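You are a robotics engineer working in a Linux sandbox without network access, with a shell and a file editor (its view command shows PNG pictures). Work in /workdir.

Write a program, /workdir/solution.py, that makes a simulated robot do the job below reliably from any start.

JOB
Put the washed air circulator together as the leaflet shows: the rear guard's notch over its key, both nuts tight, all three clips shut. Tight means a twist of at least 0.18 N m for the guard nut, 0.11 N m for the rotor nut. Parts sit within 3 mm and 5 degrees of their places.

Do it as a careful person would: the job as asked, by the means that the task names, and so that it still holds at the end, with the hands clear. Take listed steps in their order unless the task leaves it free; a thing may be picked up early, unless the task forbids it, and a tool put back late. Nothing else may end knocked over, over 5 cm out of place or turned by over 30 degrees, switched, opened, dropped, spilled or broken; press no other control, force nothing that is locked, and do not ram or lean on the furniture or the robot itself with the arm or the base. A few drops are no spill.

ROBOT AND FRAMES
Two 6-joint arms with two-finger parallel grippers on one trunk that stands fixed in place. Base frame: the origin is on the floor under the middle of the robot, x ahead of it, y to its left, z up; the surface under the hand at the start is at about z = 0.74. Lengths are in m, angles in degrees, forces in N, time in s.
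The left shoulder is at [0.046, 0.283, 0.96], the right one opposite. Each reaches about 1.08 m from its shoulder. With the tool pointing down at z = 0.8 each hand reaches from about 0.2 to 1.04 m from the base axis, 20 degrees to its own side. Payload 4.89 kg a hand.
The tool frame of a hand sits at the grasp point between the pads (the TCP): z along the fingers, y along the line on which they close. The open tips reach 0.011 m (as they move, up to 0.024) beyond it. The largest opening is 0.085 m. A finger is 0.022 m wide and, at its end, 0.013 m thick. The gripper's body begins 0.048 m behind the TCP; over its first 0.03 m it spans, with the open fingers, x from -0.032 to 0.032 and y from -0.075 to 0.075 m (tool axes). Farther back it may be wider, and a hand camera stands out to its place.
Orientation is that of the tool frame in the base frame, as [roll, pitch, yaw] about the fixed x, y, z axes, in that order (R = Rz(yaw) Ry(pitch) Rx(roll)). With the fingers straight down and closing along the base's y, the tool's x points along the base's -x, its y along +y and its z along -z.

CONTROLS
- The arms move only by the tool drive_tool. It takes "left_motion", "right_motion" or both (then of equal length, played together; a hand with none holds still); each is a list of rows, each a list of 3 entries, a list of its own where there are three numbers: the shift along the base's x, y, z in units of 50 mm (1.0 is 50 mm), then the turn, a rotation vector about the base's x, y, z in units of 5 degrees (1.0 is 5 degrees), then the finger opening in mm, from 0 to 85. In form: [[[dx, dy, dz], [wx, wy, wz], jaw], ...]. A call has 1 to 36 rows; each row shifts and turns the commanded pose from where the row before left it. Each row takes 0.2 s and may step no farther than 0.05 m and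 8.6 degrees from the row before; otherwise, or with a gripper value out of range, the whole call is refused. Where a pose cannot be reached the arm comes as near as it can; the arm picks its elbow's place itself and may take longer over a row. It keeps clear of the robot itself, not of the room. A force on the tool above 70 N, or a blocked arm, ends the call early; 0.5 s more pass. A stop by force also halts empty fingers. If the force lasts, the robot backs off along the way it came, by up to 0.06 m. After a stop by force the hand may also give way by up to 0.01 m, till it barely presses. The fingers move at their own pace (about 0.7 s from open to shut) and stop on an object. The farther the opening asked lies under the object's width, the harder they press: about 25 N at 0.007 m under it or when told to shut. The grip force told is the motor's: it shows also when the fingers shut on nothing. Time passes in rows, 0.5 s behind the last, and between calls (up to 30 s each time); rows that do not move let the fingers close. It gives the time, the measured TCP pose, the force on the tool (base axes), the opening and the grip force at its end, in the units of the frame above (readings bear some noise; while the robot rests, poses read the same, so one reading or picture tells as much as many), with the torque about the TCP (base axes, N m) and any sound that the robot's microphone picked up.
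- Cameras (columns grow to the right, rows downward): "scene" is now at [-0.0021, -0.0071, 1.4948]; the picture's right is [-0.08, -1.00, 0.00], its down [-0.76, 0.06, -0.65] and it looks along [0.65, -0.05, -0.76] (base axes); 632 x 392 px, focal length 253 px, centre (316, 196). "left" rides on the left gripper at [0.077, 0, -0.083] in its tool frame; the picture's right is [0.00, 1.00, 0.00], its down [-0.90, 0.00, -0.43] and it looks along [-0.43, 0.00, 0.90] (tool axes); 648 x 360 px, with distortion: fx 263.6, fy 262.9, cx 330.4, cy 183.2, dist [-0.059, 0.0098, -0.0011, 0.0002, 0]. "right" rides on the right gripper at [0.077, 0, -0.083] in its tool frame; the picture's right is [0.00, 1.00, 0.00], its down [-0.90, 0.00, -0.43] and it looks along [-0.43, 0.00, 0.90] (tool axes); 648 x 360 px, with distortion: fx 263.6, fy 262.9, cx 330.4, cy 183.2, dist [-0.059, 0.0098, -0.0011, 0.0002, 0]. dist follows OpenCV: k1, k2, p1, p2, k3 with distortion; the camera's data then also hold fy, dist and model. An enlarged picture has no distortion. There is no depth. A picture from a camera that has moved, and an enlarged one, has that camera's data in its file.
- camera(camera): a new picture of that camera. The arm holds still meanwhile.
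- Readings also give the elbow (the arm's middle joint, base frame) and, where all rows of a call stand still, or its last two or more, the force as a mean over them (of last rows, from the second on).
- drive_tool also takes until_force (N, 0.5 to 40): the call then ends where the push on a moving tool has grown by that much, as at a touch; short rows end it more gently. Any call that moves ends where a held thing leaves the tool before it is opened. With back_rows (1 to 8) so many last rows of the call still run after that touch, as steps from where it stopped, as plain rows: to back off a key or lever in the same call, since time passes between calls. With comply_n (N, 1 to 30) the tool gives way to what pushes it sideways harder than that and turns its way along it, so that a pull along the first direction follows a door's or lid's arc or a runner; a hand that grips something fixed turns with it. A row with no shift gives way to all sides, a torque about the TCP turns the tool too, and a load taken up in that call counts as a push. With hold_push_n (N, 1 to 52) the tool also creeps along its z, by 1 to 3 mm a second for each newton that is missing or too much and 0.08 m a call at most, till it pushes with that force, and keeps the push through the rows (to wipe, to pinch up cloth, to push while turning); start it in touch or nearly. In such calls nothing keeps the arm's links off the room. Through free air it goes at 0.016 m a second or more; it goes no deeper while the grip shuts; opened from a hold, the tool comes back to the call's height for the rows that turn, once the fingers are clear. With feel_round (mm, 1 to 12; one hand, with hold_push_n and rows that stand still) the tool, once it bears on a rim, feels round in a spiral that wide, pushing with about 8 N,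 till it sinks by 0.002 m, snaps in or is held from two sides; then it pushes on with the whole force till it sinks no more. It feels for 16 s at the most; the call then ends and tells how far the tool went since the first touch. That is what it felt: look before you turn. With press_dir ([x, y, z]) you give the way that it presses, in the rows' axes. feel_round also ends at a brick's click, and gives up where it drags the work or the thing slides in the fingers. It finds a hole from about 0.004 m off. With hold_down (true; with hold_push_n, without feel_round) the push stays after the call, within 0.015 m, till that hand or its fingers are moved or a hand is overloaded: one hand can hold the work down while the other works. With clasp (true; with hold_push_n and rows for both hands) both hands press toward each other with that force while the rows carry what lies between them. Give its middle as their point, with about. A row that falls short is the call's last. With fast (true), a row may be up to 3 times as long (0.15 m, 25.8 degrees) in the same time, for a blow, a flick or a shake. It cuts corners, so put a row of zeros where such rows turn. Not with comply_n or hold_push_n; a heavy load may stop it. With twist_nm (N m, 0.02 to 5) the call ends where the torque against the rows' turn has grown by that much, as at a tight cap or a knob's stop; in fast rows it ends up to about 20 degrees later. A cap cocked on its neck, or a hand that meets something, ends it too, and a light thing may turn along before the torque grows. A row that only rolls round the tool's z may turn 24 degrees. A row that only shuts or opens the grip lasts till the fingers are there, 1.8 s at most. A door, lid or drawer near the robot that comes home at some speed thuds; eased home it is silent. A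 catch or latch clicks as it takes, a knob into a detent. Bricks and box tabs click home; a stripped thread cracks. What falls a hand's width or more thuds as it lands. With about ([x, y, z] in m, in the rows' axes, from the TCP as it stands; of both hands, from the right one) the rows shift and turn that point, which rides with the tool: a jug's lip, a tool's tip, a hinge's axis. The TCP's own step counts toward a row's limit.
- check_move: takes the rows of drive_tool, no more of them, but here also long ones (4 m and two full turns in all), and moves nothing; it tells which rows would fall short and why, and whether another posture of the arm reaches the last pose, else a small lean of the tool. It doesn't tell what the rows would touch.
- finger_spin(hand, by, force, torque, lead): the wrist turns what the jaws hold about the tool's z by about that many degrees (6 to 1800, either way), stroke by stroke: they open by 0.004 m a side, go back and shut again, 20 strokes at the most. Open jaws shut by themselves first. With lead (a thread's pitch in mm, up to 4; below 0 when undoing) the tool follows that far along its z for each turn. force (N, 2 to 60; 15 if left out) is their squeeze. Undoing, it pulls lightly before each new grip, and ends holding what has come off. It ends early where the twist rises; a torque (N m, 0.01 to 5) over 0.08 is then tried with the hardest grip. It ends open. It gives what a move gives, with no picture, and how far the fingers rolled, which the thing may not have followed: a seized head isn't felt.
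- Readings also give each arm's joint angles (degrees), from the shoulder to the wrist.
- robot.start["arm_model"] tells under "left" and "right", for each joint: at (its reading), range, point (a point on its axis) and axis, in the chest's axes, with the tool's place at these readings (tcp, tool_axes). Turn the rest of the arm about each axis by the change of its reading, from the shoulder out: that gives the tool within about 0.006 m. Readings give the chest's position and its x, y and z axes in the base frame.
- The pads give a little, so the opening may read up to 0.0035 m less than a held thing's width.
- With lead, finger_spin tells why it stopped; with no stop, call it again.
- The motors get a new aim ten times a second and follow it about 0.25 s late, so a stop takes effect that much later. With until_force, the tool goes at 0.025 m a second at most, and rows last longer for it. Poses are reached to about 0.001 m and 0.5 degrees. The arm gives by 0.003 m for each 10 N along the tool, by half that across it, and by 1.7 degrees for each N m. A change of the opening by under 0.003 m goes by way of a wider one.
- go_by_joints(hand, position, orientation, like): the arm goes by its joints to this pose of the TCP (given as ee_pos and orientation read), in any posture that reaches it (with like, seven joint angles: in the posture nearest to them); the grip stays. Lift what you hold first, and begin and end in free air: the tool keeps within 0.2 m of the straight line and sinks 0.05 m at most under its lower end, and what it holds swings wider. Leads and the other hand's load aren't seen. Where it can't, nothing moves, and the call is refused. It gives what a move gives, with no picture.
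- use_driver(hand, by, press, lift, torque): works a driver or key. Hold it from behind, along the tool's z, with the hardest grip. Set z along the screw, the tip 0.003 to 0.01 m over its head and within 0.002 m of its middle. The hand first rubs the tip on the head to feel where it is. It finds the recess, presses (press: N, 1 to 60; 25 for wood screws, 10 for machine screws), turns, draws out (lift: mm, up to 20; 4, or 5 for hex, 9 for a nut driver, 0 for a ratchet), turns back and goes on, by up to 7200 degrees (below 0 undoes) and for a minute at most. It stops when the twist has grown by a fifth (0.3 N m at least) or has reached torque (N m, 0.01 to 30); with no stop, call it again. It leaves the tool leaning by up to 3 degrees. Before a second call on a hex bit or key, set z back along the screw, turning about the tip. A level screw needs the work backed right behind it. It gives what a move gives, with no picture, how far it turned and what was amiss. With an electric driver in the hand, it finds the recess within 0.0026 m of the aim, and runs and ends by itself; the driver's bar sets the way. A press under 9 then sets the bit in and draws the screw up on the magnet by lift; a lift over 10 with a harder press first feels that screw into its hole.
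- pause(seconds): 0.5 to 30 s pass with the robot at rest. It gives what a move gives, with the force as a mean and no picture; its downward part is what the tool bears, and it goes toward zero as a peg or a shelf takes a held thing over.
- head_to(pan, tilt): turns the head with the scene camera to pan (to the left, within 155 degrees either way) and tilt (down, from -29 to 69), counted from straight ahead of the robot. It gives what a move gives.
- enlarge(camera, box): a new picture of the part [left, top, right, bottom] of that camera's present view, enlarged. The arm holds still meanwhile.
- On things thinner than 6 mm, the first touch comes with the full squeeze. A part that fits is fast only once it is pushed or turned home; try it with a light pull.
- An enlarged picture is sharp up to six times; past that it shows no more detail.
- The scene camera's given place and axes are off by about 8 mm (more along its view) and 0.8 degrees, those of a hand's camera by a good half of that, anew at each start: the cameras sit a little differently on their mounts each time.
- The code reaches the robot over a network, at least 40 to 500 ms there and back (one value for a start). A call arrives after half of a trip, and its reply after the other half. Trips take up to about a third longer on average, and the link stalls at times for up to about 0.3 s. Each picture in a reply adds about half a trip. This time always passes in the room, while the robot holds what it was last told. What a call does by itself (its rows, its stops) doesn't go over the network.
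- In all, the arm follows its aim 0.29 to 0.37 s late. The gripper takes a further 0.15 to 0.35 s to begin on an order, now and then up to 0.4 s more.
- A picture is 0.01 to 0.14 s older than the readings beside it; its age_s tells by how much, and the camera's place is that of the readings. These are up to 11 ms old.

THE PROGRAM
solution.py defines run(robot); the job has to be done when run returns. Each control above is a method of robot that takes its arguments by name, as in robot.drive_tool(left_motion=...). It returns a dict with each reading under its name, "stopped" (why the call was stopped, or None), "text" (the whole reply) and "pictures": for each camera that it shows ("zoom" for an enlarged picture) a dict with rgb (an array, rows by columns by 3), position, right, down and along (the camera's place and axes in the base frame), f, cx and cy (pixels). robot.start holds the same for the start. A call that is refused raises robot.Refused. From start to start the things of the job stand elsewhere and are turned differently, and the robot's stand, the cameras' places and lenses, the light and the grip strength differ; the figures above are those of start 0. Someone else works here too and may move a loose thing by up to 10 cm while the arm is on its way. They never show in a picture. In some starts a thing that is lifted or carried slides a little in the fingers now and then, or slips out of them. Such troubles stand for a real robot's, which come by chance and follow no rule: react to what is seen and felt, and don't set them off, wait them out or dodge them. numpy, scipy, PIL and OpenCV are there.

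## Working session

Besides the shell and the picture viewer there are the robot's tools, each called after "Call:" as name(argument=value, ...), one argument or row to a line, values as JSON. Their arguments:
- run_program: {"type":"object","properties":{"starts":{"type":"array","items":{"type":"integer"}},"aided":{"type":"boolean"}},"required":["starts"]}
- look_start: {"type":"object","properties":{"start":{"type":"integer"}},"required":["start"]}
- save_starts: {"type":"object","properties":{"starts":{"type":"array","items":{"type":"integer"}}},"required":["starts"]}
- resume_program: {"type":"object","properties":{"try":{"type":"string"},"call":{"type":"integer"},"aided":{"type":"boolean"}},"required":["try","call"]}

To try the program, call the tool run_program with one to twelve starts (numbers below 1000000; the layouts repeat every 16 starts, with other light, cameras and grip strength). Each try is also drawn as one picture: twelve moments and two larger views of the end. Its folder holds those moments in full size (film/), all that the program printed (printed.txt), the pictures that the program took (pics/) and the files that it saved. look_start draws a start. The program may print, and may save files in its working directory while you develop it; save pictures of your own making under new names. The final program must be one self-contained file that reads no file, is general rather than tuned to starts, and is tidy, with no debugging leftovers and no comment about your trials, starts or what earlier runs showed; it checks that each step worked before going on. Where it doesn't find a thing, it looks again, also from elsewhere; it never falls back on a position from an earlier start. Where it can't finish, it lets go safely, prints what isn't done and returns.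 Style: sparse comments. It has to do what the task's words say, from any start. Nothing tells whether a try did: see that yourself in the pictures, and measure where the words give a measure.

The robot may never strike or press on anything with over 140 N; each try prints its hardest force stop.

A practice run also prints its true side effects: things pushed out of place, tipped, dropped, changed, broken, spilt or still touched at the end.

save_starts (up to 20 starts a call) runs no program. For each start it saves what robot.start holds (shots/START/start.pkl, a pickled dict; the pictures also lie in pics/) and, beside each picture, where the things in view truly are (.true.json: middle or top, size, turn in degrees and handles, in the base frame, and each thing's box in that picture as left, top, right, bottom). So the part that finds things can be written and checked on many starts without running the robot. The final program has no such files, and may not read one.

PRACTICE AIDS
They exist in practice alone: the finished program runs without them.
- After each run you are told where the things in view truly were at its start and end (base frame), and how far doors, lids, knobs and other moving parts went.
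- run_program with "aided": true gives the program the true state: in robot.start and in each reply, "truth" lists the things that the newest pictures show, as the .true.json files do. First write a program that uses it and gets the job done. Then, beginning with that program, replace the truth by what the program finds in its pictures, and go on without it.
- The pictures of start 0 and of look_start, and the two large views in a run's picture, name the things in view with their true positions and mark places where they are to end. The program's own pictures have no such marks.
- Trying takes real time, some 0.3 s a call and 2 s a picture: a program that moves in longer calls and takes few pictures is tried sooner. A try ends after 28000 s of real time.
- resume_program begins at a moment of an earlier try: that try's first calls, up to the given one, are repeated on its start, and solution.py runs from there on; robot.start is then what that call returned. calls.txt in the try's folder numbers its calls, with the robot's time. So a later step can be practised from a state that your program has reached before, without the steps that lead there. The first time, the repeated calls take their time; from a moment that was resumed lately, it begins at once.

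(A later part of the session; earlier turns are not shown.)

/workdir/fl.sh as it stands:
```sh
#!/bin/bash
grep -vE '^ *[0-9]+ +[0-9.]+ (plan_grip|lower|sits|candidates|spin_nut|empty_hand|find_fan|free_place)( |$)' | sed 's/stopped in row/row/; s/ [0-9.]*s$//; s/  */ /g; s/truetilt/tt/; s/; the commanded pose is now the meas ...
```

Call:
run_program(
  starts=[223,227,236,237],
  aided=true,
)

```text
start 223: the program ran to its end; ended at 313 s after 136 calls; force stops 0; side effects: none; picture: runs/071_start223/film.png
truly, at the start (base frame, m): circulator motor middle [0.807, 0.105, 0.824], turned 135.0 degrees; rear wire guard middle [0.777, 0.407, 0.761], turned 46.0 degrees; rotor middle [0.928, -0.152, 0.754], turned -174.0 degrees; front wire guard middle [0.725, -0.176, 0.769], turned 78.0 degrees; guard nut middle [0.96, 0.067, 0.748], turned 140.0 degrees; rotor nut middle [0.984, 0.147, 0.751], turned -40.0 degrees; left guard clip middle [0.68, 0.37, 0.777], turned to -0.0 degrees (shut 90.0, open 0.0); lower guard clip middle [0.861, 0.326, 0.777], turned to -0.0 degrees (shut 90.0, open 0.0)
truly, at the end (base frame, m): circulator motor middle [0.807, 0.105, 0.824], turned 135.0 degrees; rear wire guard middle [0.777, 0.407, 0.761], turned 46.0 degrees; rotor middle [0.928, -0.152, 0.754], turned -174.0 degrees; front wire guard middle [0.72, -0.117, 0.769], turned -111.0 degrees; guard nut middle [0.679, 0.239, 0.748], turned -175.0 degrees; rotor nut middle [0.984, 0.147, 0.751], turned -40.0 degrees
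truly, parts that move: left guard clip turns from 90 (shut) to 0 (open) degrees: -0 at the start, -0 to -0 on the way, -0 at the end; lower guard clip turns from 90 (shut) to 0 (open) degrees: -0 at the start, -0 to -0 on the way, -0 at the end; right guard clip turns from 90 (shut) to 0 (open) degrees: -0 at the start, -0 to -0 on the way, -0 at the end
Looking again, because the hand met something at the front guard.
Looking again, because turned over on purpose.
The air circulator is assembled.

start 227: the program ran to its end; ended at 155 s after 69 calls; force stops 0; side effects: deskfan front is still touched; picture: runs/071_start227/film.png
truly, at the start (base frame, m): circulator motor middle [0.687, 0.079, 0.824], turned 90.0 degrees; rear wire guard middle [0.757, 0.38, 0.761], turned 93.0 degrees; rotor middle [0.981, -0.214, 0.754], turned 169.0 degrees; front wire guard middle [0.711, -0.22, 0.769], turned -151.0 degrees; guard nut middle [0.998, 0.23, 0.748], turned -65.0 degrees; rotor nut middle [0.878, 0.025, 0.751], turned 46.0 degrees; left guard clip middle [0.718, 0.285, 0.777], turned to -0.0 degrees (shut 90.0, open 0.0)
truly, at the end (base frame, m): circulator motor middle [0.687, 0.079, 0.824], turned 90.0 degrees; rear wire guard middle [0.757, 0.38, 0.761], turned 93.0 degrees; rotor middle [0.981, -0.214, 0.754], turned 169.0 degrees; front wire guard middle [0.546, 0.107, 1.139], turned -36.0 degrees; guard nut middle [0.998, 0.23, 0.748], turned -65.0 degrees; rotor nut middle [0.878, 0.025, 0.751], turned 46.0 degrees; left guard clip middle [0.718, 0.285, 0.777], turned to -0.0 degrees (shut 90.0, open 0.0)
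truly, parts that move: left guard clip turns from 90 (shut) to 0 (open) degrees: -0 at the start, -0 to -0 on the way, -0 at the end; lower guard clip turns from 90 (shut) to 0 (open) degrees: -0 at the start, -0 to -0 on the way, -0 at the end; right guard clip turns from 90 (shut) to 0 (open) degrees: -0 at the start, -0 to -0 on the way, -0 at the end
Looking again, because turned over on purpose.
Looking again, because the front guard cannot be set down.
Looking again, because the front guard cannot be set down.
Stopped, because the front guard cannot be set down. Not done: guard nut within reach.
Clearing away is not done: the front guard cannot be set down.

start 236: the program ran to its end; ended at 179 s after 78 calls; force stops 0; side effects: none; picture: runs/071_start236/film.png
truly, at the start (base frame, m): circulator motor middle [0.712, 0.175, 0.824], turned 172.0 degrees; rear wire guard middle [0.791, 0.532, 0.761], turned -164.0 degrees; rotor middle [0.95, -0.091, 0.754], turned -147.0 degrees; front wire guard middle [0.734, -0.035, 0.769], turned -86.0 degrees; guard nut middle [0.858, 0.265, 0.748], turned 80.0 degrees; rotor nut middle [0.774, 0.296, 0.751], turned -144.0 degrees; right guard clip middle [0.713, 0.463, 0.777], turned to -0.0 degrees (shut 90.0, open 0.0); left guard clip middle [0.892, 0.515, 0.777], turned to -0.0 degrees (shut 90.0, open 0.0); lower guard clip middle [0.758, 0.644, 0.777], turned to -0.0 degrees (shut 90.0, open 0.0)
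truly, at the end (base frame, m): circulator motor middle [0.712, 0.175, 0.824], turned 172.0 degrees; rear wire guard middle [0.791, 0.532, 0.761], turned -164.0 degrees; rotor middle [0.95, -0.091, 0.754], turned -147.0 degrees; front wire guard middle [0.734, -0.035, 0.769], turned -78.0 degrees; guard nut middle [0.858, 0.265, 0.748], turned 80.0 degrees; rotor nut middle [0.774, 0.296, 0.751], turned -144.0 degrees
truly, parts that move: right guard clip turns from 90 (shut) to 0 (open) degrees: -0 at the start, -0 to -0 on the way, -0 at the end; left guard clip turns from 90 (shut) to 0 (open) degrees: -0 at the start, -0 to -0 on the way, -0 at the end; lower guard clip turns from 90 (shut) to 0 (open) degrees: -0 at the start, -0 to -0 on the way, -0 at the end
Looking again, because turned over on purpose.
The air circulator is assembled.

start 237: the program ran to its end; ended at 237 s after 107 calls; force stops 0; side effects: none; picture: runs/071_start237/film.png
truly, at the start (base frame, m): circulator motor middle [0.699, -0.208, 0.824], turned -157.0 degrees; rear wire guard middle [0.434, -0.172, 0.761], turned 10.0 degrees; rotor middle [0.968, -0.016, 0.754], turned -102.0 degrees; front wire guard middle [1.05, -0.245, 0.769], turned -25.0 degrees; guard nut middle [0.559, 0.014, 0.748], turned 97.0 degrees; rotor nut middle [0.676, -0.047, 0.751], turned 167.0 degrees; lower guard clip middle [0.454, -0.287, 0.777], turned to -0.0 degrees (shut 90.0, open 0.0); leaflet middle [0.824, 0.203, 0.873], turned -3.0 degrees; right guard clip middle [0.518, -0.112, 0.777], turned to -0.0 degrees (shut 90.0, open 0.0)
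truly, at the end (base frame, m): circulator motor middle [0.699, -0.208, 0.824], turned -157.0 degrees; rear wire guard middle [0.434, -0.172, 0.761], turned 10.0 degrees; rotor middle [0.968, -0.016, 0.754], turned -102.0 degrees; front wire guard middle [0.362, 0.122, 0.769], turned 27.0 degrees; guard nut middle [0.559, 0.014, 0.748], turned 97.0 degrees; rotor nut middle [0.676, -0.047, 0.751], turned 167.0 degrees; lower guard clip middle [0.454, -0.287, 0.777], turned to -0.0 degrees (shut 90.0, open 0.0)
truly, parts that move: lower guard clip turns from 90 (shut) to 0 (open) degrees: -0 at the start, -0 to -0 on the way, -0 at the end; right guard clip turns from 90 (shut) to 0 (open) degrees: -0 at the start, -0 to -0 on the way, -0 at the end; left guard clip turns from 90 (shut) to 0 (open) degrees: -0 at the start, -0 to -0 on the way, -0 at the end
Looking again, because turned over on purpose.
The air circulator is assembled.
```

```bash
cd /workdir; for s in 223 227 236 237; do echo "=== $s"; sed -n '/#### UPTURNED/,$p' runs/071_start$s/log.txt | grep -E "TROUBLE|grip [0-9]|gauge (upt|front)|####| > |plan|turn_over|seize|set_down|put_back" | ./fl.sh 170 | head -40; done
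```

```text
=== 223
 57 146.9 #### UPTURNED
 57 146.9 !! TROUBLE turned over on purpose
 71 174.1 gauge front guard FAIL [9 0] p [677.9 -99.1 -0. ] moved [0. 0. 0.] tilt 0.0 | err [-42.1 20.9 0.5] tt 180
 73 176.8 gauge front guard FAIL [8 0] p [677.9 -99.1 -0. ] moved [0. 0. 0.] tilt 0.0 | err [-42.1 20.9 0.5] tt 180
 77 182.3 gauge front guard FAIL [26 29] p [ 716. -118. 0.] moved [0. 0. 0.] tilt 0.0 | err [-4. 2. 0.5] tt 180
 79 184.8 gauge front guard FAIL [11 22] p [ 716. -118. 0.] moved [0. 0. 0.] tilt 0.0 | err [-4. 2. 0.5] tt 180
 81 187.2 gauge upturned front guard ok [ 76 100] p [ 720.2 -118.7 0.3] moved [-1.4 -0.3 0.3] tilt 2.1 | err [0.2 0.2 0.8] tt 180
 81 187.2 turn_over
 81 187.2 seize upturned front guard
 81 187.2 -> plan left lean 2 cost 0
 83 192.6 gauge upturned front guard ok [ 72 100] p [ 719.7 -119.4 0.5] moved [-0.5 -0.7 0.2] tilt 1.1 | err [0. 1.1 1. ] tt 180
 83 192.6 -> plan left lean 1 cost 0
 85 195.3 gauge upturned front guard ok [ 86 100] p [ 720.3 -118.7 0.8] moved [0.6 0.7 0.2] tilt 0.7 | err [0.2 0.9 1.3] tt 180
 88 201.6 grip 0 gap 12.0
 90 203.5 gauge upturned front guard HELD ok [ 90 100] p [ 717.4 -122.2 24.1] moved [-3.3 -3. -5.1] tilt 4.6 | err [-0.2 0.7 1.5] tt 176
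 91 210.1 seize front guard
 91 210.1 -> plan right lean 90 cost 5
 93 217.2 gauge front guard ok [ 80 100] p [526.8 -82.9 401.5] moved [1.2 0.1 1. ] tilt 90.5 | err [-0.2 1. 1.2] tt 90
 96 224.0 grip 0 gap 43.1
 99 231.9 set_down
 101 238.4 gauge front guard HELD ok [86 92] p [ 720.6 -117.3 30.1] moved [ 1.7 -0.1 -0.1] tilt 0.3 | err [ 0.4 -0.4 -0.4] tt 0
 102 242.6 > {'until_force': 3} row 12 FORCE's line, as far along as the tool got {} z 0.8077 gap 0.0431 F [-0.4, 0.5, -0.2]
 106 247.6 gauge front guard ok [100 91] p [ 720. -116.8 -0. ] moved [-0.2 0.4 -0. ] tilt 0.0 | err [-0. 0.2 0.5] tt 0
 106 247.6 #### BACK | err [-0. 0.2 0.5] tt 0
 106 247.6 -> plan right lean 50 cost 91
 119 268.1 -> plan left lean 0 cost 10
 119 268.1 -> plan left lean 20 cost 35
 119 268.1 seize guard nut
 119 268.1 -> plan left lean 20 cost 35
 125 287.7 grip 0 gap 45.8
 127 289.6 set_down
 131 303.7 > {'until_force': 3} row 12 FORCE's line, as far along as the tool got {} z 0.7688 gap 0.0458 F [-1.5, -1.3, 1.0]
=== 227
 25 65.8 #### UPTURNED
 25 65.8 !! TROUBLE turned over on purpose
 39 92.3 gauge front guard FAIL [22 0] p [ 701.3 -191.5 -0. ] moved [0. 0. 0.] tilt 0.0 | err [-7.7 30.5 0.5] tt 180
 41 94.7 gauge front guard FAIL [15 1] p [ 701.3 -191.5 -0. ] moved [0. 0. 0.] tilt 0.0 | err [-7.7 30.5 0.5] tt 180
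 46 106.0 gauge front guard FAIL [11 29] p [ 702. -220. 0.] moved [0. 0. 0.] tilt 0.0 | err [-7. 2. 0.5] tt 180
 48 108.4 gauge front guard FAIL [11 31] p [ 702. -220. 0.] moved [0. 0. 0.] tilt 0.0 | err [-7. 2. 0.5] tt 180
 50 110.6 gauge upturned front guard ok [ 77 100] p [ 708.1 -221.6 0.3] moved [2.1 0.4 0.3] tilt 2.1 | err [-1.9 0.3 0.8] tt 180
 50 110.6 turn_over
 50 110.6 seize upturned front guard
 50 110.6 -> plan right lean 2 cost 0
 52 112.9 gauge upturned front guard ok [ 75 100] p [ 707.7 -221.7 0.5] moved [-0.4 -0. 0.2] tilt 0.4 | err [-1.2 0.5 1. ] tt 180
 55 119.5 grip 0 gap 11.5
 57 121.3 gauge upturned front guard HELD ok [ 79 100] p [ 705.4 -218.5 27.1] moved [-2. 2. -1.6] tilt 3.6 | err [-1.2 0.2 1.6] tt 177
 58 127.8 seize front guard
 58 127.8 -> plan left lean 90 cost 5
 60 135.0 gauge front guard ok [ 41 100] p [528.3 81.9 401.3] moved [ 1.5 -0.2 1.3] tilt 90.5 | err [-0.6 -1.1 1.1] tt 90
 63 141.8 grip 0 gap 42.7
 66 149.8 !! TROUBLE-ish no turn goes
 66 149.8 !! TROUBLE-ish no turn goes
 66 149.8 set_down
 66 149.8 !! TROUBLE-ish no turn goes
 66 149.8 !! TROUBLE-ish no turn goes
 66 149.8 !! TROUBLE the front guard cannot be set down
 66 149.8 put_back
 67 151.5 set_down
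 67 151.5 !! TROUBLE-ish no turn goes
 67 151.5 !! TROUBLE-ish no turn goes
 67 151.5 !! TROUBLE the front guard cannot be set down
 67 151.5 put_back
 68 153.1 set_down
 68 153.1 !! TROUBLE-ish no turn goes
 68 153.1 !! TROUBLE-ish no turn goes
 68 153.1 !! TROUBLE the front guard cannot be set down
 68 153.1 put_back
 69 154.8 set_down
 69 154.8 !! TROUBLE-ish no turn goes
 69 154.8 !! TROUBLE-ish no turn goes
 69 154.8 !! TROUBLE the front guard cannot be set down
=== 236
 27 69.3 #### UPTURNED
 27 69.3 !! TROUBLE turned over on purpose
 42 100.7 gauge front guard FAIL [8 2] p [708.8 -43. 0. ] moved [0. 0. 0.] tilt 0.0 | err [-27.2 -10. 0.5] tt 180
 44 103.1 gauge front guard FAIL [12 2] p [708.8 -43. 0. ] moved [0. 0. 0.] tilt 0.0 | err [-27.2 -10. 0.5] tt 180
 48 108.2 gauge front guard FAIL [15 13] p [735.5 -36.5 0. ] moved [0. 0. 0.] tilt 0.0 | err [-0.5 -3.5 0.5] tt 180
 50 110.5 gauge front guard FAIL [11 29] p [735.5 -36.5 0. ] moved [0. 0. 0.] tilt 0.0 | err [-0.5 -3.5 0.5] tt 180
 52 112.6 gauge upturned front guard ok [ 72 100] p [737. -32.4 0.3] moved [0.5 0.1 0.3] tilt 2.1 | err [ 1.1 -0.4 0.8] tt 180
 52 112.6 turn_over
 52 112.6 seize upturned front guard
 52 112.6 -> plan left lean 2 cost 0
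 54 118.3 gauge upturned front guard ok [ 68 100] p [736.2 -32.4 0.5] moved [-0.7 -0. 0.2] tilt 0.6 | err [0.3 0.3 1. ] tt 180
 57 124.3 grip 0 gap 11.5
 59 126.1 gauge upturned front guard HELD ok [ 94 100] p [734.4 -39.5 21. ] moved [-2.1 -6.5 -8.3] tilt 6.4 | err [0.4 0.1 1.4] tt 174
 60 132.4 seize front guard
 60 132.4 -> plan right lean 90 cost 5
 62 139.7 gauge front guard ok [ 42 100] p [523. -79.3 402.7] moved [-2. 2.4 2.6] tilt 94.5 | err [ 0.1 -0.1 2.4] tt 95
 62 139.7 -> plan right lean 94 cost 0
 64 143.1 gauge front guard ok [ 46 100] p [523. -79.6 402.6] moved [-0. -0.3 -0. ] tilt 94.6 | err [ 0.1 -0.5 2.2] tt 95
 67 149.9 grip 0 gap 42.6
 70 157.9 set_down
 72 164.8 gauge front guard HELD ok [86 96] p [736.8 -34.9 29.3] moved [ 2.3 0.1 -0.1] tilt 0.4 | err [-0.3 -1.1 -0.2] tt 0
 73 168.8 > {'until_force': 3} row 12 FORCE's line, as far along as the tool got {} z 0.8102 gap 0.0426 F [-0.7, 0.3, 0.4]
 77 173.8 gauge front guard ok [100 94] p [733.9 -35.6 0. ] moved [-0.4 -1.1 0. ] tilt 0.0 | err [-0.1 -0.6 0.5] tt 0
 77 173.8 #### BACK | err [-0.1 -0.6 0.5] tt 0
 77 173.8 -> plan left lean 0 cost 15
=== 237
 55 126.0 #### UPTURNED
 55 126.0 !! TROUBLE turned over on purpose
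 70 157.8 gauge front guard FAIL [15 0] p [398.1 76.3 0. ] moved [0. 0. 0.] tilt 0.0 | err [ 36.1 -46.7 0.5] tt 180
 72 160.0 gauge front guard FAIL [11 0] p [398.1 76.3 0. ] moved [0. 0. 0.] tilt 0.0 | err [ 36.1 -46.7 0.5] tt 180
 76 164.8 gauge front guard FAIL [22 29] p [364. 122. 0.] moved [0. 0. 0.] tilt 0.0 | err [ 2. -1. 0.5] tt 180
 78 167.1 gauge front guard FAIL [20 34] p [364. 122. 0.] moved [0. 0. 0.] tilt 0.0 | err [ 2. -1. 0.5] tt 180
 80 169.1 gauge upturned front guard ok [ 73 100] p [361.5 123.7 0.3] moved [-2.5 0.7 0.3] tilt 2.2 | err [-0.1 -0.4 0.8] tt 180
 80 169.1 turn_over
 80 169.1 seize upturned front guard
 80 169.1 -> plan right lean 2 cost 0
 82 172.6 gauge upturned front guard ok [ 60 100] p [361.8 122.4 0.5] moved [ 0.3 -1.3 0.2] tilt 1.3 | err [-0.7 -0.2 1. ] tt 180
 82 172.6 -> plan right lean 1 cost 0
 84 175.1 gauge upturned front guard ok [ 75 100] p [361.1 123.7 0.7] moved [-0.7 1.3 0.2] tilt 0.6 | err [-0.7 0.5 1.2] tt 180
 87 181.2 grip 0 gap 11.4
 89 183.0 gauge upturned front guard HELD ok [ 97 100] p [365.8 122. 25.4] moved [ 4.5 -1.5 -4.5] tilt 4.6 | err [-0.1 0.2 1.8] tt 176
 90 190.9 seize front guard
 90 190.9 -> plan left lean 90 cost 5
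 92 197.9 gauge front guard ok [56 94] p [527.2 83.4 400.4] moved [0.1 1.3 0.9] tilt 90.2 | err [-0.9 0.6 0.3] tt 90
 95 204.6 grip 0 gap 42.8
 99 216.9 set_down
 101 223.6 gauge front guard HELD ok [93 84] p [362.2 122.3 30.9] moved [ 0.2 -0.1 0.2] tilt 0.3 | err [-0.9 0.3 0.4] tt 0
 102 227.6 > {'until_force': 3} row 12 FORCE's line, as far along as the tool got {} z 0.8101 gap 0.0428 F [0.1, -0.4, 0.7]
 106 232.3 gauge front guard ok [100 86] p [361.2 122.3 0. ] moved [ 0.3 1.1 -0. ] tilt 0.0 | err [-0.8 0.3 0.5] tt 0
 106 232.3 #### BACK | err [-0.8 0.3 0.5] tt 0
 106 232.3 -> plan right lean 0 cost 9
```

View /workdir/runs/071_start227/film.png

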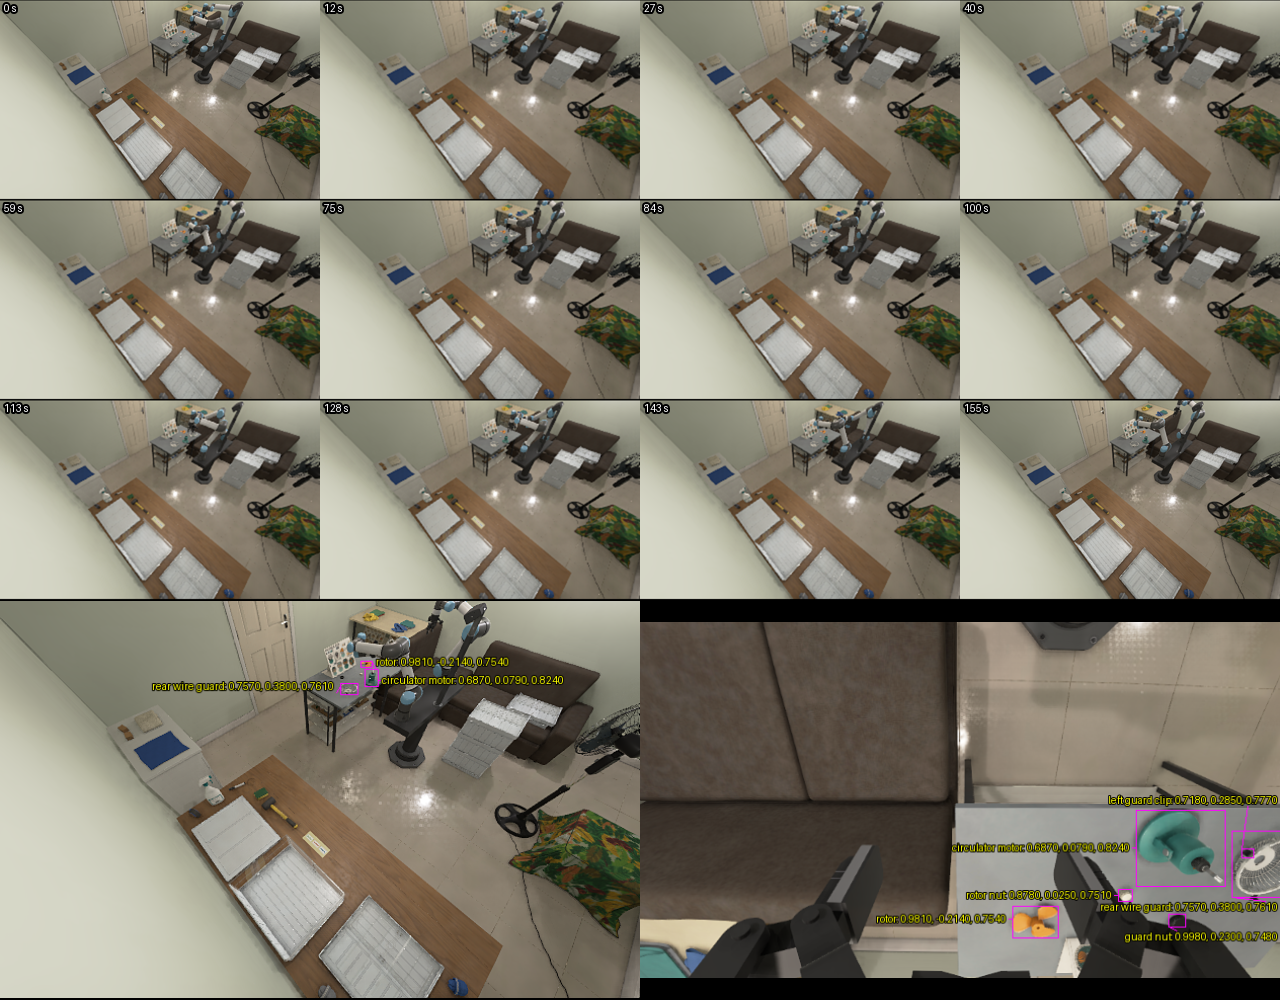

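```bash
cd /workdir; sed -n 1,500p src/e_job.py
```

```text
# ---------------------------------------------------------------- the job

STATIONS = [(0.48, 0.25, 1.25, 0), (0.64, 0.16, 1.25, 10), (0.74, 0.3, 1.22, 10)]
AROUND = [dict(yaws=[0]), dict(yaws=[-100]), dict(yaws=[-30], leans=range(25, 56, 5), ways=[-60, -45, -30]),
          dict(yaws=[30], leans=range(25, 56, 5), ways=[60, 45, 30]), dict(yaws=[100])]
TABLE_PLAY = (0.015, 0.015, 0, 0, 0, 0)
FAN_PLAY = (0.004, 0.004, 0.012, 0, 0, 0)
STAND_OFF = 0.07
HOVER = 0.197
AWKWARD = 50.0
TRIES = 9


class Job:
    def __init__(self, robot):
        self.robot, self.room = robot, Room()
        self.arms = [Arm(robot, name, self.room) for name in ("left", "right")]
        self.motor, self.leaflet, self.upturned, self.hazard = Motor(), Leaflet(), UpturnedGuard(), Hazard()
        self.parts = [RearGuard(), GuardNut(), Rotor(), RotorNut(), FrontGuard()]
        self.rear, self.guard_nut, self.rotor, self.rotor_nut, self.front = self.parts
        self.room.things = [self.motor, self.leaflet, *self.parts, self.hazard, self.upturned]
        self.room.arms = self.arms
        self.fan = [self.motor]
        self.unsafe_places = []

    def use(self, arm):
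        for other in self.arms:
            if other is not arm and not other.load:
                other.park()
        self.arm = arm
        return arm

    # ------------------------------------------------------------ finding and measuring

    def survey(self):
        views = []
        for arm in self.arms:
            arm.park()
        for x, y, z, lean in STATIONS:
            for arm in self.arms:
                arm.travel([x, y * arm.side, z], tool_axes(0.0, lean, 0.0))
                views.append(arm.camera.shoot())
        return views

    def candidates(self, template, views, skip, count=3):
        """The likeliest places on the table for a template; known things other than those skipped hide the view."""
        hidden = [hull for other in self.room.placed([*skip, self.hazard]) for hull in other.hulls(0.003)]
        chart = Chart(views, hidden)
        peaks = chart.peaks(chart.score(template), count, max(0.04, skip[0].radius))
        return [p for score, p in peaks if score > 0.08]

    def stray_places(self, part, views):
        """The likeliest places, at any height, for a part that has fallen."""
        template = [patch for patch in part.template if patch[0] != "plain"]
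        hidden, peaks, places = self.leaflet.hulls(0.003), [], []
        for level in TABLE + np.arange(0.0, 0.2, 0.012):
            chart = Chart(views, hidden, level=level, witnesses=2.5)
            peaks += chart.peaks(chart.score(template))
        for score, p in sorted(peaks, key=lambda peak: -peak[0]):
            if score > 0.05 and all(norm(p - other) > 0.04 for other in places):
                places.append(p)
        return places[:3]

    def get_bearings(self):
        """Finds everything on the table and corrects both cameras' mounts."""
        views = [View(arm.camera, arm.camera.first) for arm in self.arms]
        for thing in self.room.things:
            thing.p, thing.R = None, np.eye(3)
        for arm in self.arms:
            arm.move([*arm.p[:2], max(arm.p[2], TABLE + 0.42)])
        views += self.survey()
        self.find_motor(views)
        for arm in self.arms:
            self.calibrate(arm)
        if not self.leaflet.locate(views):
            raise Trouble("the leaflet was not found")
        self.leaflet.home = self.leaflet.p
        for part in (self.front, self.rotor, self.rear, self.guard_nut, self.rotor_nut):
            part.p = next(iter(self.candidates(part.template, views, [part], 1)), None)
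        for part in self.parts:
            self.find(part, views=views)
            part.home = part.first_seen = part.p
        self.room.mark_table([self.motor.p, *(part.p for part in self.parts), *self.leaflet.hulls()[0]])

    def find_motor(self, views):
        """Also takes the table's colour round the motor as each camera's grey, and finds the leaflet roughly."""
        own = [[view for view in views if view.camera is arm.camera] for arm in self.arms]
        for arm, seen in zip(self.arms, own):
            arm.camera.grey = np.median([view.rgb for view in seen], (0, 1, 2)).astype(np.float32)
        places = self.candidates(self.motor.template, views, [self.motor], 1)
        if not places:
            raise Trouble("the motor was not found")
        self.motor.p = places[0]
        for arm, seen in zip(self.arms, own):
            arm.camera.grey = table_colour(seen, self.motor.p)
        for view in views:
            view.layers.clear()
        if not self.leaflet.locate(views):
            raise Trouble("the leaflet was not found")

    def circle(self, arm, target, depth):
        """Takes the arm's camera round a point, and stops at each place."""
        self.use(arm)
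        for options in AROUND:
            cost, p, R = arm.sight(target, np.array([0.0, 0.0, depth]), **options)
            if np.isfinite(cost):
                arm.travel(p, R, jaw=85)
                yield arm.camera

    def calibrate(self, arm):
        """Measures the bare motor, its key and the camera's mount from several sides."""
        motor = self.motor
        views = [camera.enlarge(motor.outline(0.012)) for camera in self.circle(arm, motor.p + 0.125 * UP, 0.12)]
        if len(views) < 3:
            raise Trouble("the motor cannot be seen from enough sides")
        p, _, shares, fix = fit(views, motor.edges[:2], motor.p, motor.R, reach=0.016, calibrate=True)
        if shares.min() < 0.5:
            raise Trouble("the motor is not where it was")
        arm.camera.fix = fix
        motor.p = fit(views, motor.edges, p, motor.R, reach=0.002)[0]
        if not motor.find_key(views):
            raise Trouble("the motor's key was not found")

    def at_fan(self, part):
        return part.p[2] > TABLE + 0.08

    def is_astray(self, part):
        """Whether the part lies askew, or on something away from the shaft."""
        return tilt_of(part.R) > 8 or part.p[2] > TABLE + 0.006 and norm((part.p - self.motor.p)[:2]) > 0.015

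    def glance(self, part, swing=15.0):
        """Measures a part from where the hand is."""
        view = self.arm.camera.enlarge(part.outline(0.016))
        if self.at_fan(part):
            return part.gauge(view, FAN_PLAY, part.fan_doubt, part.R, swing=swing)
        return part.gauge(view, TABLE_PLAY, part.table_doubt, swing=swing)

    def look_at(self, target, spot):
        """Brings the camera that suits best to where the target is at this spot of its tool frame."""
        choices = [(arm, *arm.sight(target, spot)) for arm in self.arms]
        arm, cost, p, R = min(choices, key=lambda choice: choice[1] + 10 * (choice[0] is not self.arm))
        if np.isfinite(cost):
            self.use(arm).travel(p, R, jaw=85)
        return np.isfinite(cost)

    def inspect(self, part):
        middle = part.p + part.height / 2 * UP
        spots = (part.spot + [0, 0, back] for back in (0, 0.09, 0.18, 0.27))
        seen = any(itertools.islice((self.glance(part, 180.0) for spot in spots if self.look_at(middle, spot)), 2))
        if seen and self.at_fan(part) and self.is_astray(part):
            return self.inspect_stray(part)
        return seen

    def inspect_stray(self, part):
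        """Measures a part that may lie askew from several sides."""
        middle = part.p + part.height / 2 * UP
        depth = max(part.spot[2] + 0.04, 0.0 if self.hazard.p is None else TABLE + 0.32 - middle[2])
        if not self.look_at(middle, np.array([0.0, 0.0, depth])):
            return False
        found = part.seek([camera.enlarge(part.outline(0.025)) for camera in self.circle(self.arm, middle, depth)])
        if not self.at_fan(part) and not self.is_astray(part):
            part.p, part.R = on_table(part.p), spin(part.yaw)
        return found

    def outlooks(self, near):
        """Sets of pictures: from over a place, from round it, then of the whole table."""
        if near is not None:
            near = on_table(near)
            if self.look_at(near, np.array([0.0, 0.0, 0.36])):
                yield [self.arm.camera.shoot()]
            yield [camera.shoot() for camera in self.circle(self.arm, near, 0.3)]
        yield self.survey()

    def find(self, *shapes, views=None):
        """Finds a part, which may lie in any of these shapes."""
        near = next((part.p for part in shapes if part.p is not None), None)
        for part in shapes:
            if part.p is not None and (self.inspect(part) or tilt_of(part.R) > 8 and self.inspect_stray(part)):
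                return
            part.p = None
        for views in itertools.chain([views] if views else [], self.outlooks(near)):
            for stray, part in itertools.product((False, True) if len(views) > 2 else (False,), shapes):
                for p in self.stray_places(part, views) if stray else self.candidates(part.template, views, [part]):
                    part.p, part.R = p, np.eye(3)
                    if self.inspect_stray(part) if stray else self.inspect(part):
                        return
                part.p = None
        raise Trouble(f"the {shapes[0].name} was not found")

    def mark(self):
        """The piece by which the fan is measured."""
        return next(thing for thing in (self.front, self.rear, self.motor) if thing in self.fan)

    def centre_fan(self, p):
        for thing in self.fan:
            thing.p = np.append(p[:2], thing.p[2])

    def gauge_fan(self, hidden=(), swing=15.0):
        """Measures the fan from where the hand is; gives the picture, or None if the fan is not there."""
        mark = self.mark()
        view = self.arm.camera.enlarge((self.rear if mark is self.front else mark).outline(0.016)).hide(hidden)
        if not mark.gauge(view, TABLE_PLAY, ON_TABLE, swing=swing):
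            return None
        self.centre_fan(mark.p)
        if mark is self.front:
            self.rear.follow_clips(view, swing)
        return view

    def inspect_fan(self, swing=15.0):
        mark = self.mark()
        spot = mark.spot if mark is self.motor else self.rear.spot
        return self.gauge_fan(swing=swing) if self.look_at(self.motor.p + 0.13 * UP, spot) else None

    def find_fan(self):
        bare = self.mark() is self.motor
        template = self.motor.template if bare else self.rear.on_motor
        before = self.motor.p
        searches = (self.candidates(template, views, self.fan) for views in self.outlooks(before))
        for p in itertools.chain([before], itertools.chain.from_iterable(searches)):
            self.centre_fan(p)
            if self.inspect_fan(60.0):
                break
            self.centre_fan(before)
        else:
            return False
        if bare:
            with contextlib.suppress(Trouble):
                self.calibrate(self.arm)
        return not bare or self.motor.knows_key()

    def check_fan(self):
        """Measures the fan past the side of the load."""
        arm, target = self.arm, self.motor.p + 0.13 * UP
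        middle, aside = arm.load.in_hand[0][1], max(0.16, 1.5 * arm.load.radius + 0.05)
        spots = [np.array([0.0, y, 0.19]) for y in (middle - aside, middle + aside) if abs(y) < 0.21]
        for cost, p, R in sorted((arm.sight(target, spot) for spot in spots), key=lambda c: c[0]):
            if np.isfinite(cost):
                arm.travel(p, R)
                if self.gauge_fan(arm.load.hulls(0.004)):
                    break
        else:
            raise Trouble("the fan is not seen where it was")
        if self.mark() is self.motor and not self.motor.knows_key():
            raise Trouble("the motor has moved and its key may have turned")

    def check_hold(self):
        """Measures how the load sits in the fingers."""
        arm, part = self.arm, self.arm.load
        if not arm.holds():
            raise Trouble(f"the {part.name} has left the fingers")
        closing = unit(arm.R[:, 1] * [1, 1, 0])
        frame = np.c_[np.cross(closing, UP), closing, UP]
        pinch = arm.p + (fingertip(arm.gap) - 0.008) * arm.R[:, 2]
        if part.gauge(arm.camera.enlarge(part.outline()), part.hold_play, part.hold_doubt, frame, pinch):
            arm.take(part)

    # ------------------------------------------------------------ picking up and setting down

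    def grip_poses(self, part, p, R):
        """Tool poses for each of the part's grips (rows) at each turn that it allows (columns)."""
        own_p, own_R, _ = part.grips()
        axes = R @ part.turns
        return p + np.einsum("tij,gj->gti", axes, own_p), axes[None] @ own_R[:, None]

    def grip_cost(self, arm, p, R, jaw, touching):
        options = dict(gap=jaw / 1000, touching=touching, with_load=False)
        cost = arm.cost(p, R, **options) + 0.3 * arm.cost(p - STAND_OFF * R[..., 2], R, **options)
        lowest = p[..., 2] - abs(R[..., 2, :]) @ [0.011, jaw / 2000 + 0.006, fingertip(jaw / 1000)]
        return np.where(lowest > TABLE + 0.001, cost, np.inf)

    def seat_pose(self, part):
        return self.motor.p + part.rest * UP, self.motor.R if part is self.rear else np.eye(3)

    def plan_grip(self, part, target, upright=False):
        """The cost, the arm and the grip that suit both picking the part up and setting it down at the target."""
        def costs(arm, p, R):
            touching = [part, self.upturned, self.rear, *self.fan] if p[2] > TABLE + 0.08 else [part]
            with part.imagined_at(p, R):
                return self.grip_cost(arm, *self.grip_poses(part, p, R), part.jaw, touching)

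        dislike = part.grips()[2]
        dislike = np.where(upright & (dislike > 0), np.inf, dislike)
        axes = self.grip_poses(part, part.p, part.R)[1]
        shunned = sum(4 * np.maximum(35 - angle_between(axes, R), 0) for R in part.blocked)
        choices = []
        for arm in (arm for arm in self.arms if not arm.load):
            cost = costs(arm, part.p, part.R) + shunned + (costs(arm, *target).min(1) + dislike)[:, None]
            choices.append((cost.min() + 5 * (arm is not self.arm), arm, np.unravel_index(cost.argmin(), cost.shape)))
        return min(choices, key=lambda choice: choice[0])

    def can_take(self, part, target):
        return np.isfinite(self.plan_grip(part, target)[0])

    def approach(self, part, target, upright=False):
        """Brings the open fingers round the part, after a look from just above it."""
        for _ in range(3):
            cost, arm, index = self.plan_grip(part, target, upright)
            if not np.isfinite(cost):
                raise Trouble(f"the {part.name} is out of reach")
            planned, R = (pose[index] for pose in self.grip_poses(part, part.p, part.R))
            self.use(arm).travel(planned - STAND_OFF * R[:, 2], R, jaw=part.jaw)
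            if not self.glance(part):
                raise Trouble(f"the {part.name} is not where it was")
            p, R = (pose[index] for pose in self.grip_poses(part, part.p, part.R))
            if norm(p - planned) < 0.004:
                break
        arm.move(p - 0.045 * R[:, 2], R)
        if not arm.move(p, R, step=0.004, until_force=3) and norm(arm.p - p) > 0.003:
            part.blocked.append(R)
            raise Trouble(f"the hand met something at the {part.name}")
        return arm

    def seize(self, part, target):
        arm = self.approach(part, target)
        arm.grip(0)
        if abs(arm.gap - part.width) > 0.004:
            raise Trouble(f"the fingers did not close on the {part.name}")
        arm.take(part)
        part.gripped_with = arm.R
        return arm

    def pick(self, part, target):
        arm = self.seize(part, target)
        if not self.at_fan(part) and not self.is_astray(part):
            part.home = part.p
        if not (self.hover() if self.at_fan(part) else arm.lift(0.03)):
            raise Trouble(f"the {part.name} did not lift")
        self.check_hold()

    def hover(self):
        """Takes the load straight up off the fan."""
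        arm = self.arm
        rise = max(TABLE + HOVER - arm.load.outline(0.0)[:, 2].min(), 0.005)
        return arm.move(arm.p + rise * UP, step=0.005, until_force=8)

    def retreat(self):
        arm = self.arm
        arm.move(arm.p - STAND_OFF * arm.R[:, 2], step=0.02)

    def let_go(self):
        arm = self.arm
        jaw = arm.load.jaw
        arm.leave()
        arm.grip(jaw)
        self.retreat()

    def easiest_turn(self, p, axes, touching, change=0.0):
        """Of these turns of the load, the arm's easiest, if possible so far from the present one; None if none goes."""
        arm, part = self.arm, self.arm.load
        q, R = arm.holding(p, axes)
        swing = angle_between(R, arm.R)
        cost = self.grip_cost(arm, q, R, part.jaw, touching) + 0.3 * arm.cost(q + 0.03 * UP, R, 0, touching=touching)
        cost = cost + 0.03 * swing + 0.5 * np.maximum(change - swing, 0)
        return axes[cost.argmin()] if np.isfinite(cost.min()) else None

    def landing(self, place, R):
        """The load's pose for setting it down. If it has swung far in the fingers, the hand keeps its first lean."""
        part = self.arm.load
        p, R = place, self.easiest_turn(place, R @ TURNS, [part])
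        if R is None:
            p, R = part.standing(place, part.gripped_with @ part.in_hand[1])
            R = self.easiest_turn(p + 0.015 * UP, TURNS @ R, [part])
        if R is None:
            self.unsafe_places.append(place)
            raise Trouble(f"the {part.name} cannot be set down")
        return p, R

    def set_down(self, place, R):
        """Sets the load down on the table; at a new place it lets go only after a touch."""
        arm, part = self.arm, self.arm.load
        for _ in range(3):
            p, turned = self.landing(place, R)
            arm.travel(*arm.holding(p + 0.03 * UP, turned))
            self.check_hold()
            if part.R[:, 2] @ turned[:, 2] > np.cos(np.radians(4)):
                break
        if arm.move(arm.p + p - 0.005 * UP - part.p, step=0.003, until_force=3) and place is not part.home:
            self.unsafe_places.append(place)
            raise Trouble(f"no table was felt under the {part.name}")
        self.let_go()
        part.p, part.R = p, turned

    # ------------------------------------------------------------ making room

    def effort(self, part):
        """What it will cost to mount the part from where it lies, once the rear guard is on."""
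        with self.rear.imagined_at(*self.seat_pose(self.rear)):
            return self.plan_grip(part, self.seat_pose(part))[0]

    def free_place(self, part):
        """A bare spot of the table from which the part is easy to mount."""
        chart = Chart(self.survey(), cell=0.01)
        bare = chart.score([("plain", disc(0, part.radius + 0.04, 0.0), 0, 0.95)])[::4, ::4] > 0.99
        places = np.c_[chart.xy[::4, ::4][bare], np.full(bare.sum(), TABLE)]
        room = self.room.clearance(places[:, None] + 0.01 * UP, part.radius, [part], table=False)
        for unsafe in self.unsafe_places:
            room[norm(places - unsafe) < 0.1] = 0
        stretch = np.min([abs(norm(places - arm.base) - 0.65) for arm in self.arms], 0)
        rank = norm(places - self.motor.p) + 2 * stretch - 3 * np.minimum(room, 0.12)
        for place in places[np.argsort(np.where(room > 0.03, rank, np.inf))[:min(12, (room > 0.03).sum())]]:
            with part.imagined_at(place, spin(part.yaw)):
                if self.effort(part) < 0.6 * AWKWARD:
                    return part.p, part.R
        raise Trouble(f"there is no free place for the {part.name}")

    def move_leaflet(self, goal):
        leaflet = self.leaflet
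        for _ in range(3):
            if norm(goal - leaflet.p) < 0.012:
                return
            points, axes = leaflet.grips()
            costs = np.array([self.grip_cost(arm, points, axes, 60, [leaflet]) for arm in self.arms])
            if not np.isfinite(costs.min()):
                break
            side, flip = np.unravel_index(costs.argmin(), costs.shape)
            arm, p, R = self.use(self.arms[side]), points[flip], axes[flip]
            arm.travel(p - STAND_OFF * R[:, 2], R, jaw=60)
            if arm.move(p, R, step=0.004, until_force=2):
                arm.grip(0)
                there = p + goal - leaflet.p
                if 0.0015 < arm.gap < 0.007 and arm.move(p + 0.007 * UP, R, step=0.002):
                    arm.move(there + 0.007 * UP, R, step=0.004, until_force=8)
                    arm.move([*arm.p[:2], p[2]], R, step=0.002)
                    leaflet.p = leaflet.p + (arm.p - p) * [1, 1, 0]
                arm.grip(60)
            self.retreat()
            leaflet.locate(self.survey())
        if norm(goal - leaflet.p) >= 0.012:
            raise Trouble("the leaflet could not be moved")

    def plan_slide(self, part, way):
        """The arm, its pose and the shift that draw a part this way under the closed fingertips; None if none do."""
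        lengths = np.arange(0.01, min(0.12, norm(part.first_seen - part.p) + 0.02), 0.01)
        centres = part.p + 0.01 * UP + lengths[:, None, None] * way
        free = self.room.clearance(centres, part.radius, [part], table=False) > 0.003
        free &= self.room.overhang(centres[:, 0]) < max(self.room.overhang(part.p), 0.025)
        shift = 0.01 * np.cumprod(free).sum() * way
        if norm(shift) < 0.019:
            return None
        roll, lean, toward = grid(range(0, 360, 45), (40, 55, 63, 70), part.yaw + np.arange(0, 360, 15))
        flats = (part.flats @ part.R.T)[:, None]
        R = np.tile(tool_axes(toward + roll, lean, toward), (len(flats), 1, 1, 1))
        lowest_edge = np.clip(-4 * R[..., 2, :], -1, 1) * [0.011, 0.009, 0] + [0, 0, fingertip(0.0)]
        p = part.p + flats - dot(R, lowest_edge[..., None, :])
        costs = np.array([sum(self.grip_cost(arm, p + t * shift, R, 0, [part]) for t in (0, 0.5, 1))
                          for arm in self.arms])
        askance = norm(flats[..., :2]) + dot(flats, radial(toward))
        costs += 50 * abs(R[..., 2, 1]) + 5 * abs(lean - 55) + 1e5 * askance * (part is self.front) - 1500 * flats @ way
        side, *index = np.unravel_index(costs.argmin(), costs.shape)
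        return (self.arms[side], p[tuple(index)], R[tuple(index)], shift) if np.isfinite(costs.min()) else None

    def slide_back(self, part):
        """Draws a part that no grip reaches toward its first place; False if it can't."""
        ways = radial(bearing(part.first_seen - part.p) + np.array([0.0, 35.0, -35.0, 70.0, -70.0, 110.0, -110.0]))
        plan = None if self.is_astray(part) else next(filter(None, (self.plan_slide(part, way) for way in ways)), None)
        if not plan:
            return False
        arm, p, R, shift = plan
        self.use(arm).travel(p - STAND_OFF * R[:, 2], R, jaw=0)
        arm.move(p + 0.008 * UP, R, step=0.01, until_force=3)
        if not arm.move(p - 0.007 * UP, R, step=0.002, until_force=2):
            arm.slide(shift)
            part.p = part.p + shift
        arm.move(arm.p + 0.012 * UP)
        self.retreat()
        self.find(part)
        return True

    def half_turn(self, part, place):
        """The wrist can turn a nut over only by way of its side; this is the best such pose."""
        def effort(pose):
            first = self.plan_grip(part, pose)[0]
            with part.imagined_at(*pose):
                return first + self.plan_grip(part, (place, np.eye(3)))[0]

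        return min((part.standing(place, R @ turn([0.0, np.pi / 2, 0.0])) for R in TURNS[::9]), key=effort)

    def bring_near(self, part):
        """Takes a part to a better place; the leaflet stands aside meanwhile if it is in the arm's way."""
        leaflet, target = self.leaflet, self.free_place(part)
        if part.is_small and tilt_of(part.R) > 45 and not self.can_take(part, target):
            target = self.half_turn(part, target[0])
        aside = leaflet.home + 0.078 * leaflet.R[:, 1]
        for _ in range(3):
            if self.can_take(part, target):
                break
            with leaflet.imagined_at(aside, leaflet.R):
                helps = self.can_take(part, target)
            if helps or not self.slide_back(part) and leaflet.distance(part.p) < 0.25:
                self.move_leaflet(aside)
        self.pick(part, target)
        self.set_down(*target)
        self.find(part)

    def set_upright(self, part):
        for _ in range(3):
            if self.is_astray(part):
                self.bring_near(part)
```

```bash
cd /workdir; sed -n 596,900p src/e_job.py
```

```text
    def sits(self, part):
        """Whether the part, as last measured, is at its place on the fan."""
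        p, R = self.seat_pose(part)
        off = part.p - p
        turned = abs(wrap(part.yaw - yaw_of(R))) if part is self.rear else 0.0
        return norm(off[:2]) < 0.007 and off[2] < 0.0025 and tilt_of(part.R) < 3 and turned < 3

    def mount(self, part):
        if not self.sits(part):
            if part is self.front and not self.at_fan(part):
                self.open_clips()
            if not self.can_take(part, self.seat_pose(part)):
                self.bring_near(part)
            self.pick(part, self.seat_pose(part))
            self.place(part)
            if not (self.glance(part) and self.sits(part)):
                raise Trouble(f"the {part.name} is not seen at its place")
        if part is self.guard_nut and part.p[2] - TABLE < part.rest - 0.0025:
            self.bring_near(part)
            part.overturn()
            self.set_upright(part)
            raise Trouble("the guard nut slid over its thread and had to be turned over")
        self.fan.append(part)
        self.centre_fan(self.mark().p)
        part.R = spin(part.yaw)

    def spin_nut(self, nut, by):
        """Turns the nut and looks at it; gives whether it met resistance, and the twist that it then bore."""
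        arm = self.approach(nut, (nut.p, nut.R), upright=True)
        on_thread = nut.p[2] - TABLE < nut.rest - 0.002
        firm = arm.spin(by=by, lead=nut.pitch if by > 0 else -nut.pitch, torque=nut.twist + 0.035 if by > 0 else 0.4)
        twist = arm.wring(2 * nut.twist) if firm and on_thread and by > 0 else 0.0
        arm.grip(nut.jaw)
        self.retreat()
        if not self.glance(nut):
            raise Trouble(f"the {nut.name} is not seen on the fan")
        return firm, twist

    def tighten(self, nut):
        for _ in range(7):
            firm, twist = self.spin_nut(nut, 900)
            if firm and nut.p[2] - TABLE > nut.seat + 0.003:
                self.spin_nut(nut, -900)
            elif twist > 1.3 * nut.twist:
                print(f"The {nut.name} is tightened to {twist:.2f} N m.")
                return
        raise Trouble(f"the {nut.name} is not tight")

    # ------------------------------------------------------------ clips

    def view_clips(self):
        view = self.inspect_fan()
        if not view:
            raise Trouble("the fan is not where it was")
        return view

    def clip_swing(self, view, angle, expected):
        """How far a clip is swung up; where the one view doesn't show what is expected, more are taken."""
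        if abs(self.rear.clip_swing([view], angle) - expected) <= (0 if expected else 20):
            return expected
        around = self.circle(self.arm, self.motor.p + 0.14 * UP, 0.22)
        return self.rear.clip_swing([view] + [camera.enlarge(self.rear.outline(0.016)) for camera in around], angle)

    def clip_path(self, angle, swings, lean, flip):
        """Tool poses that take the clip at this angle of the rear guard through these swings about its hinge."""
        way = self.rear.yaw + angle
        R, out, a = tool_axes(way + flip, lean, way), radial(way), np.radians(swings)[:, None]
        tip = self.rear.p + 0.102 * out + 0.0315 * UP + 0.019 * (out * np.cos(a) + UP * np.sin(a))
        return tip - fingertip(0.016) * R[:, 2], np.tile(R, (len(a), 1, 1))

    def swing_clip(self, angle, start, end):
        choices = []
        for arm, lean, flip in itertools.product(self.arms, range(0, 31, 5), (0, 180)):
            p, R = self.clip_path(angle, np.linspace(start, end, 12), lean, flip)
            cost = self.grip_cost(arm, p, R, 32, self.fan).max() + 2 * lean + 5 * (arm is not self.arm)
            choices.append((cost, arm, p, R))
        cost, arm, p, R = min(choices, key=lambda choice: choice[0])
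        if not np.isfinite(cost):
            raise Trouble("a clip is out of reach")
        self.use(arm).travel(p[0] - STAND_OFF * R[0, :, 2], R[0], jaw=32)
        arm.move(p[0] - 0.04 * R[0, :, 2], R[0])
        if arm.move(p[0], R[0], step=0.003, until_force=3):
            arm.grip(14)
            arm.follow(p[1:], R[1:], settle=2)
            arm.grip(32)
        self.retreat()

    def open_clips(self):
        """Swings back any clip that would be in the front guard's way."""
        for _ in range(5):
            view = self.view_clips()
            swing, angle = max((self.clip_swing(view, angle, 0), angle) for angle in CLIP_TURNS)
            if swing < 50:
                return
            self.swing_clip(angle, swing, 5)
        raise Trouble("a clip is in the front guard's way")

    def shut_clips(self):
        for attempt in range(8):
            view = self.view_clips()
            for angle in np.roll(CLIP_TURNS, attempt):
                hooked = self.rear.is_hooked(view, angle)
                swing = self.clip_swing(view, angle, 90 if hooked else 0)
                if swing < 90 or not hooked:
                    self.swing_clip(angle, min(swing, 70), 88)
                    break
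            else:
                return
        raise Trouble("a clip is not shut")

    # ------------------------------------------------------------ the whole

    def put_back(self):
        """Sets the load down where it came from, or notes where it was lost."""
        arm, part = self.arm, self.arm.load
        arm.drive(arm.still(4))
        off_shaft = norm((part.p - self.motor.p)[:2])
        if arm.holds() and (off_shaft > 0.03 or self.hover()):
            self.set_down(part.home, np.eye(3))
            return
        self.let_go()
        if self.at_fan(part) and not part.is_small and off_shaft < part.radius + 0.11:
            self.hazard.p = on_table(part.p)
        part.p = on_table(part.p) if off_shaft > 0.03 else self.seat_pose(part)[0]
        part.R = spin(part.yaw)

    def empty_hands(self):
        arm = self.arm
        if not arm.load and arm.clearance(arm.p, arm.R) < 0.004:
            arm.grip(min(85.0, max(arm.jaw, 1000 * arm.gap + 16)))
            self.retreat()
        for arm in self.arms:
            if arm.load:
                self.use(arm)
                self.put_back()

    def recover(self, part):
        """Empties the hands, then finds the fan and the part again."""
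        self.empty_hands()
        loose = part and part not in self.fan
        seen = loose and part.p is not None and self.at_fan(part) and self.inspect(part)
        fan_known = seen or self.find_fan()
        if loose and not seen:
            self.find(*((part, self.upturned) if part is self.front else (part,)))
        self.hazard.p = None
        if self.upturned.p is not None:
            self.turn_over()
        if loose and self.is_astray(part):
            self.set_upright(part)
            fan_known = self.find_fan()
        if not fan_known:
            raise Trouble("the fan was not found")

    def persist(self, step, part=None):
        troubles = []
        while True:
            try:
                if troubles and step != self.get_bearings:
                    self.recover(part)
                return step(part) if part else step()
            except (Trouble, self.robot.Refused) as trouble:
                troubles.append(str(trouble))
                if len(troubles) >= TRIES or troubles[-5:] == [str(trouble)] * 5:
                    raise
                print(f"Looking again, because {trouble}.")

    def steps(self):
        return [("finding the parts", self.get_bearings, None),
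                *((f"{part.name} within reach", self.make_room, part) for part in self.parts[1:]),
                ("rear guard on", self.mount, self.rear),
                ("guard nut on", self.mount, self.guard_nut),
                ("guard nut tight", self.tighten, self.guard_nut),
                ("rotor on", self.mount, self.rotor),
                ("rotor nut on", self.mount, self.rotor_nut),
                ("rotor nut tight", self.tighten, self.rotor_nut),
                ("front guard on", self.mount, self.front),
                ("clips shut", self.shut_clips, None)]

    def stand_clear(self):
        try:
            self.empty_hands()
            if self.leaflet.home is not None:
                self.move_leaflet(self.leaflet.home)
            for arm in self.arms:
                arm.park()
        except Exception as trouble:
            print(f"Clearing away is not done: {trouble}.")


def run(robot):
    job = Job(robot)
    steps = job.steps()
    try:
        while steps:
            job.persist(*steps[0][1:])
            steps.pop(0)
        print("The air circulator is assembled.")
    except Exception as trouble:
        print(f"Stopped, because {trouble}. Not done: {', '.join(step[0] for step in steps)}.")
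    job.stand_clear()
```

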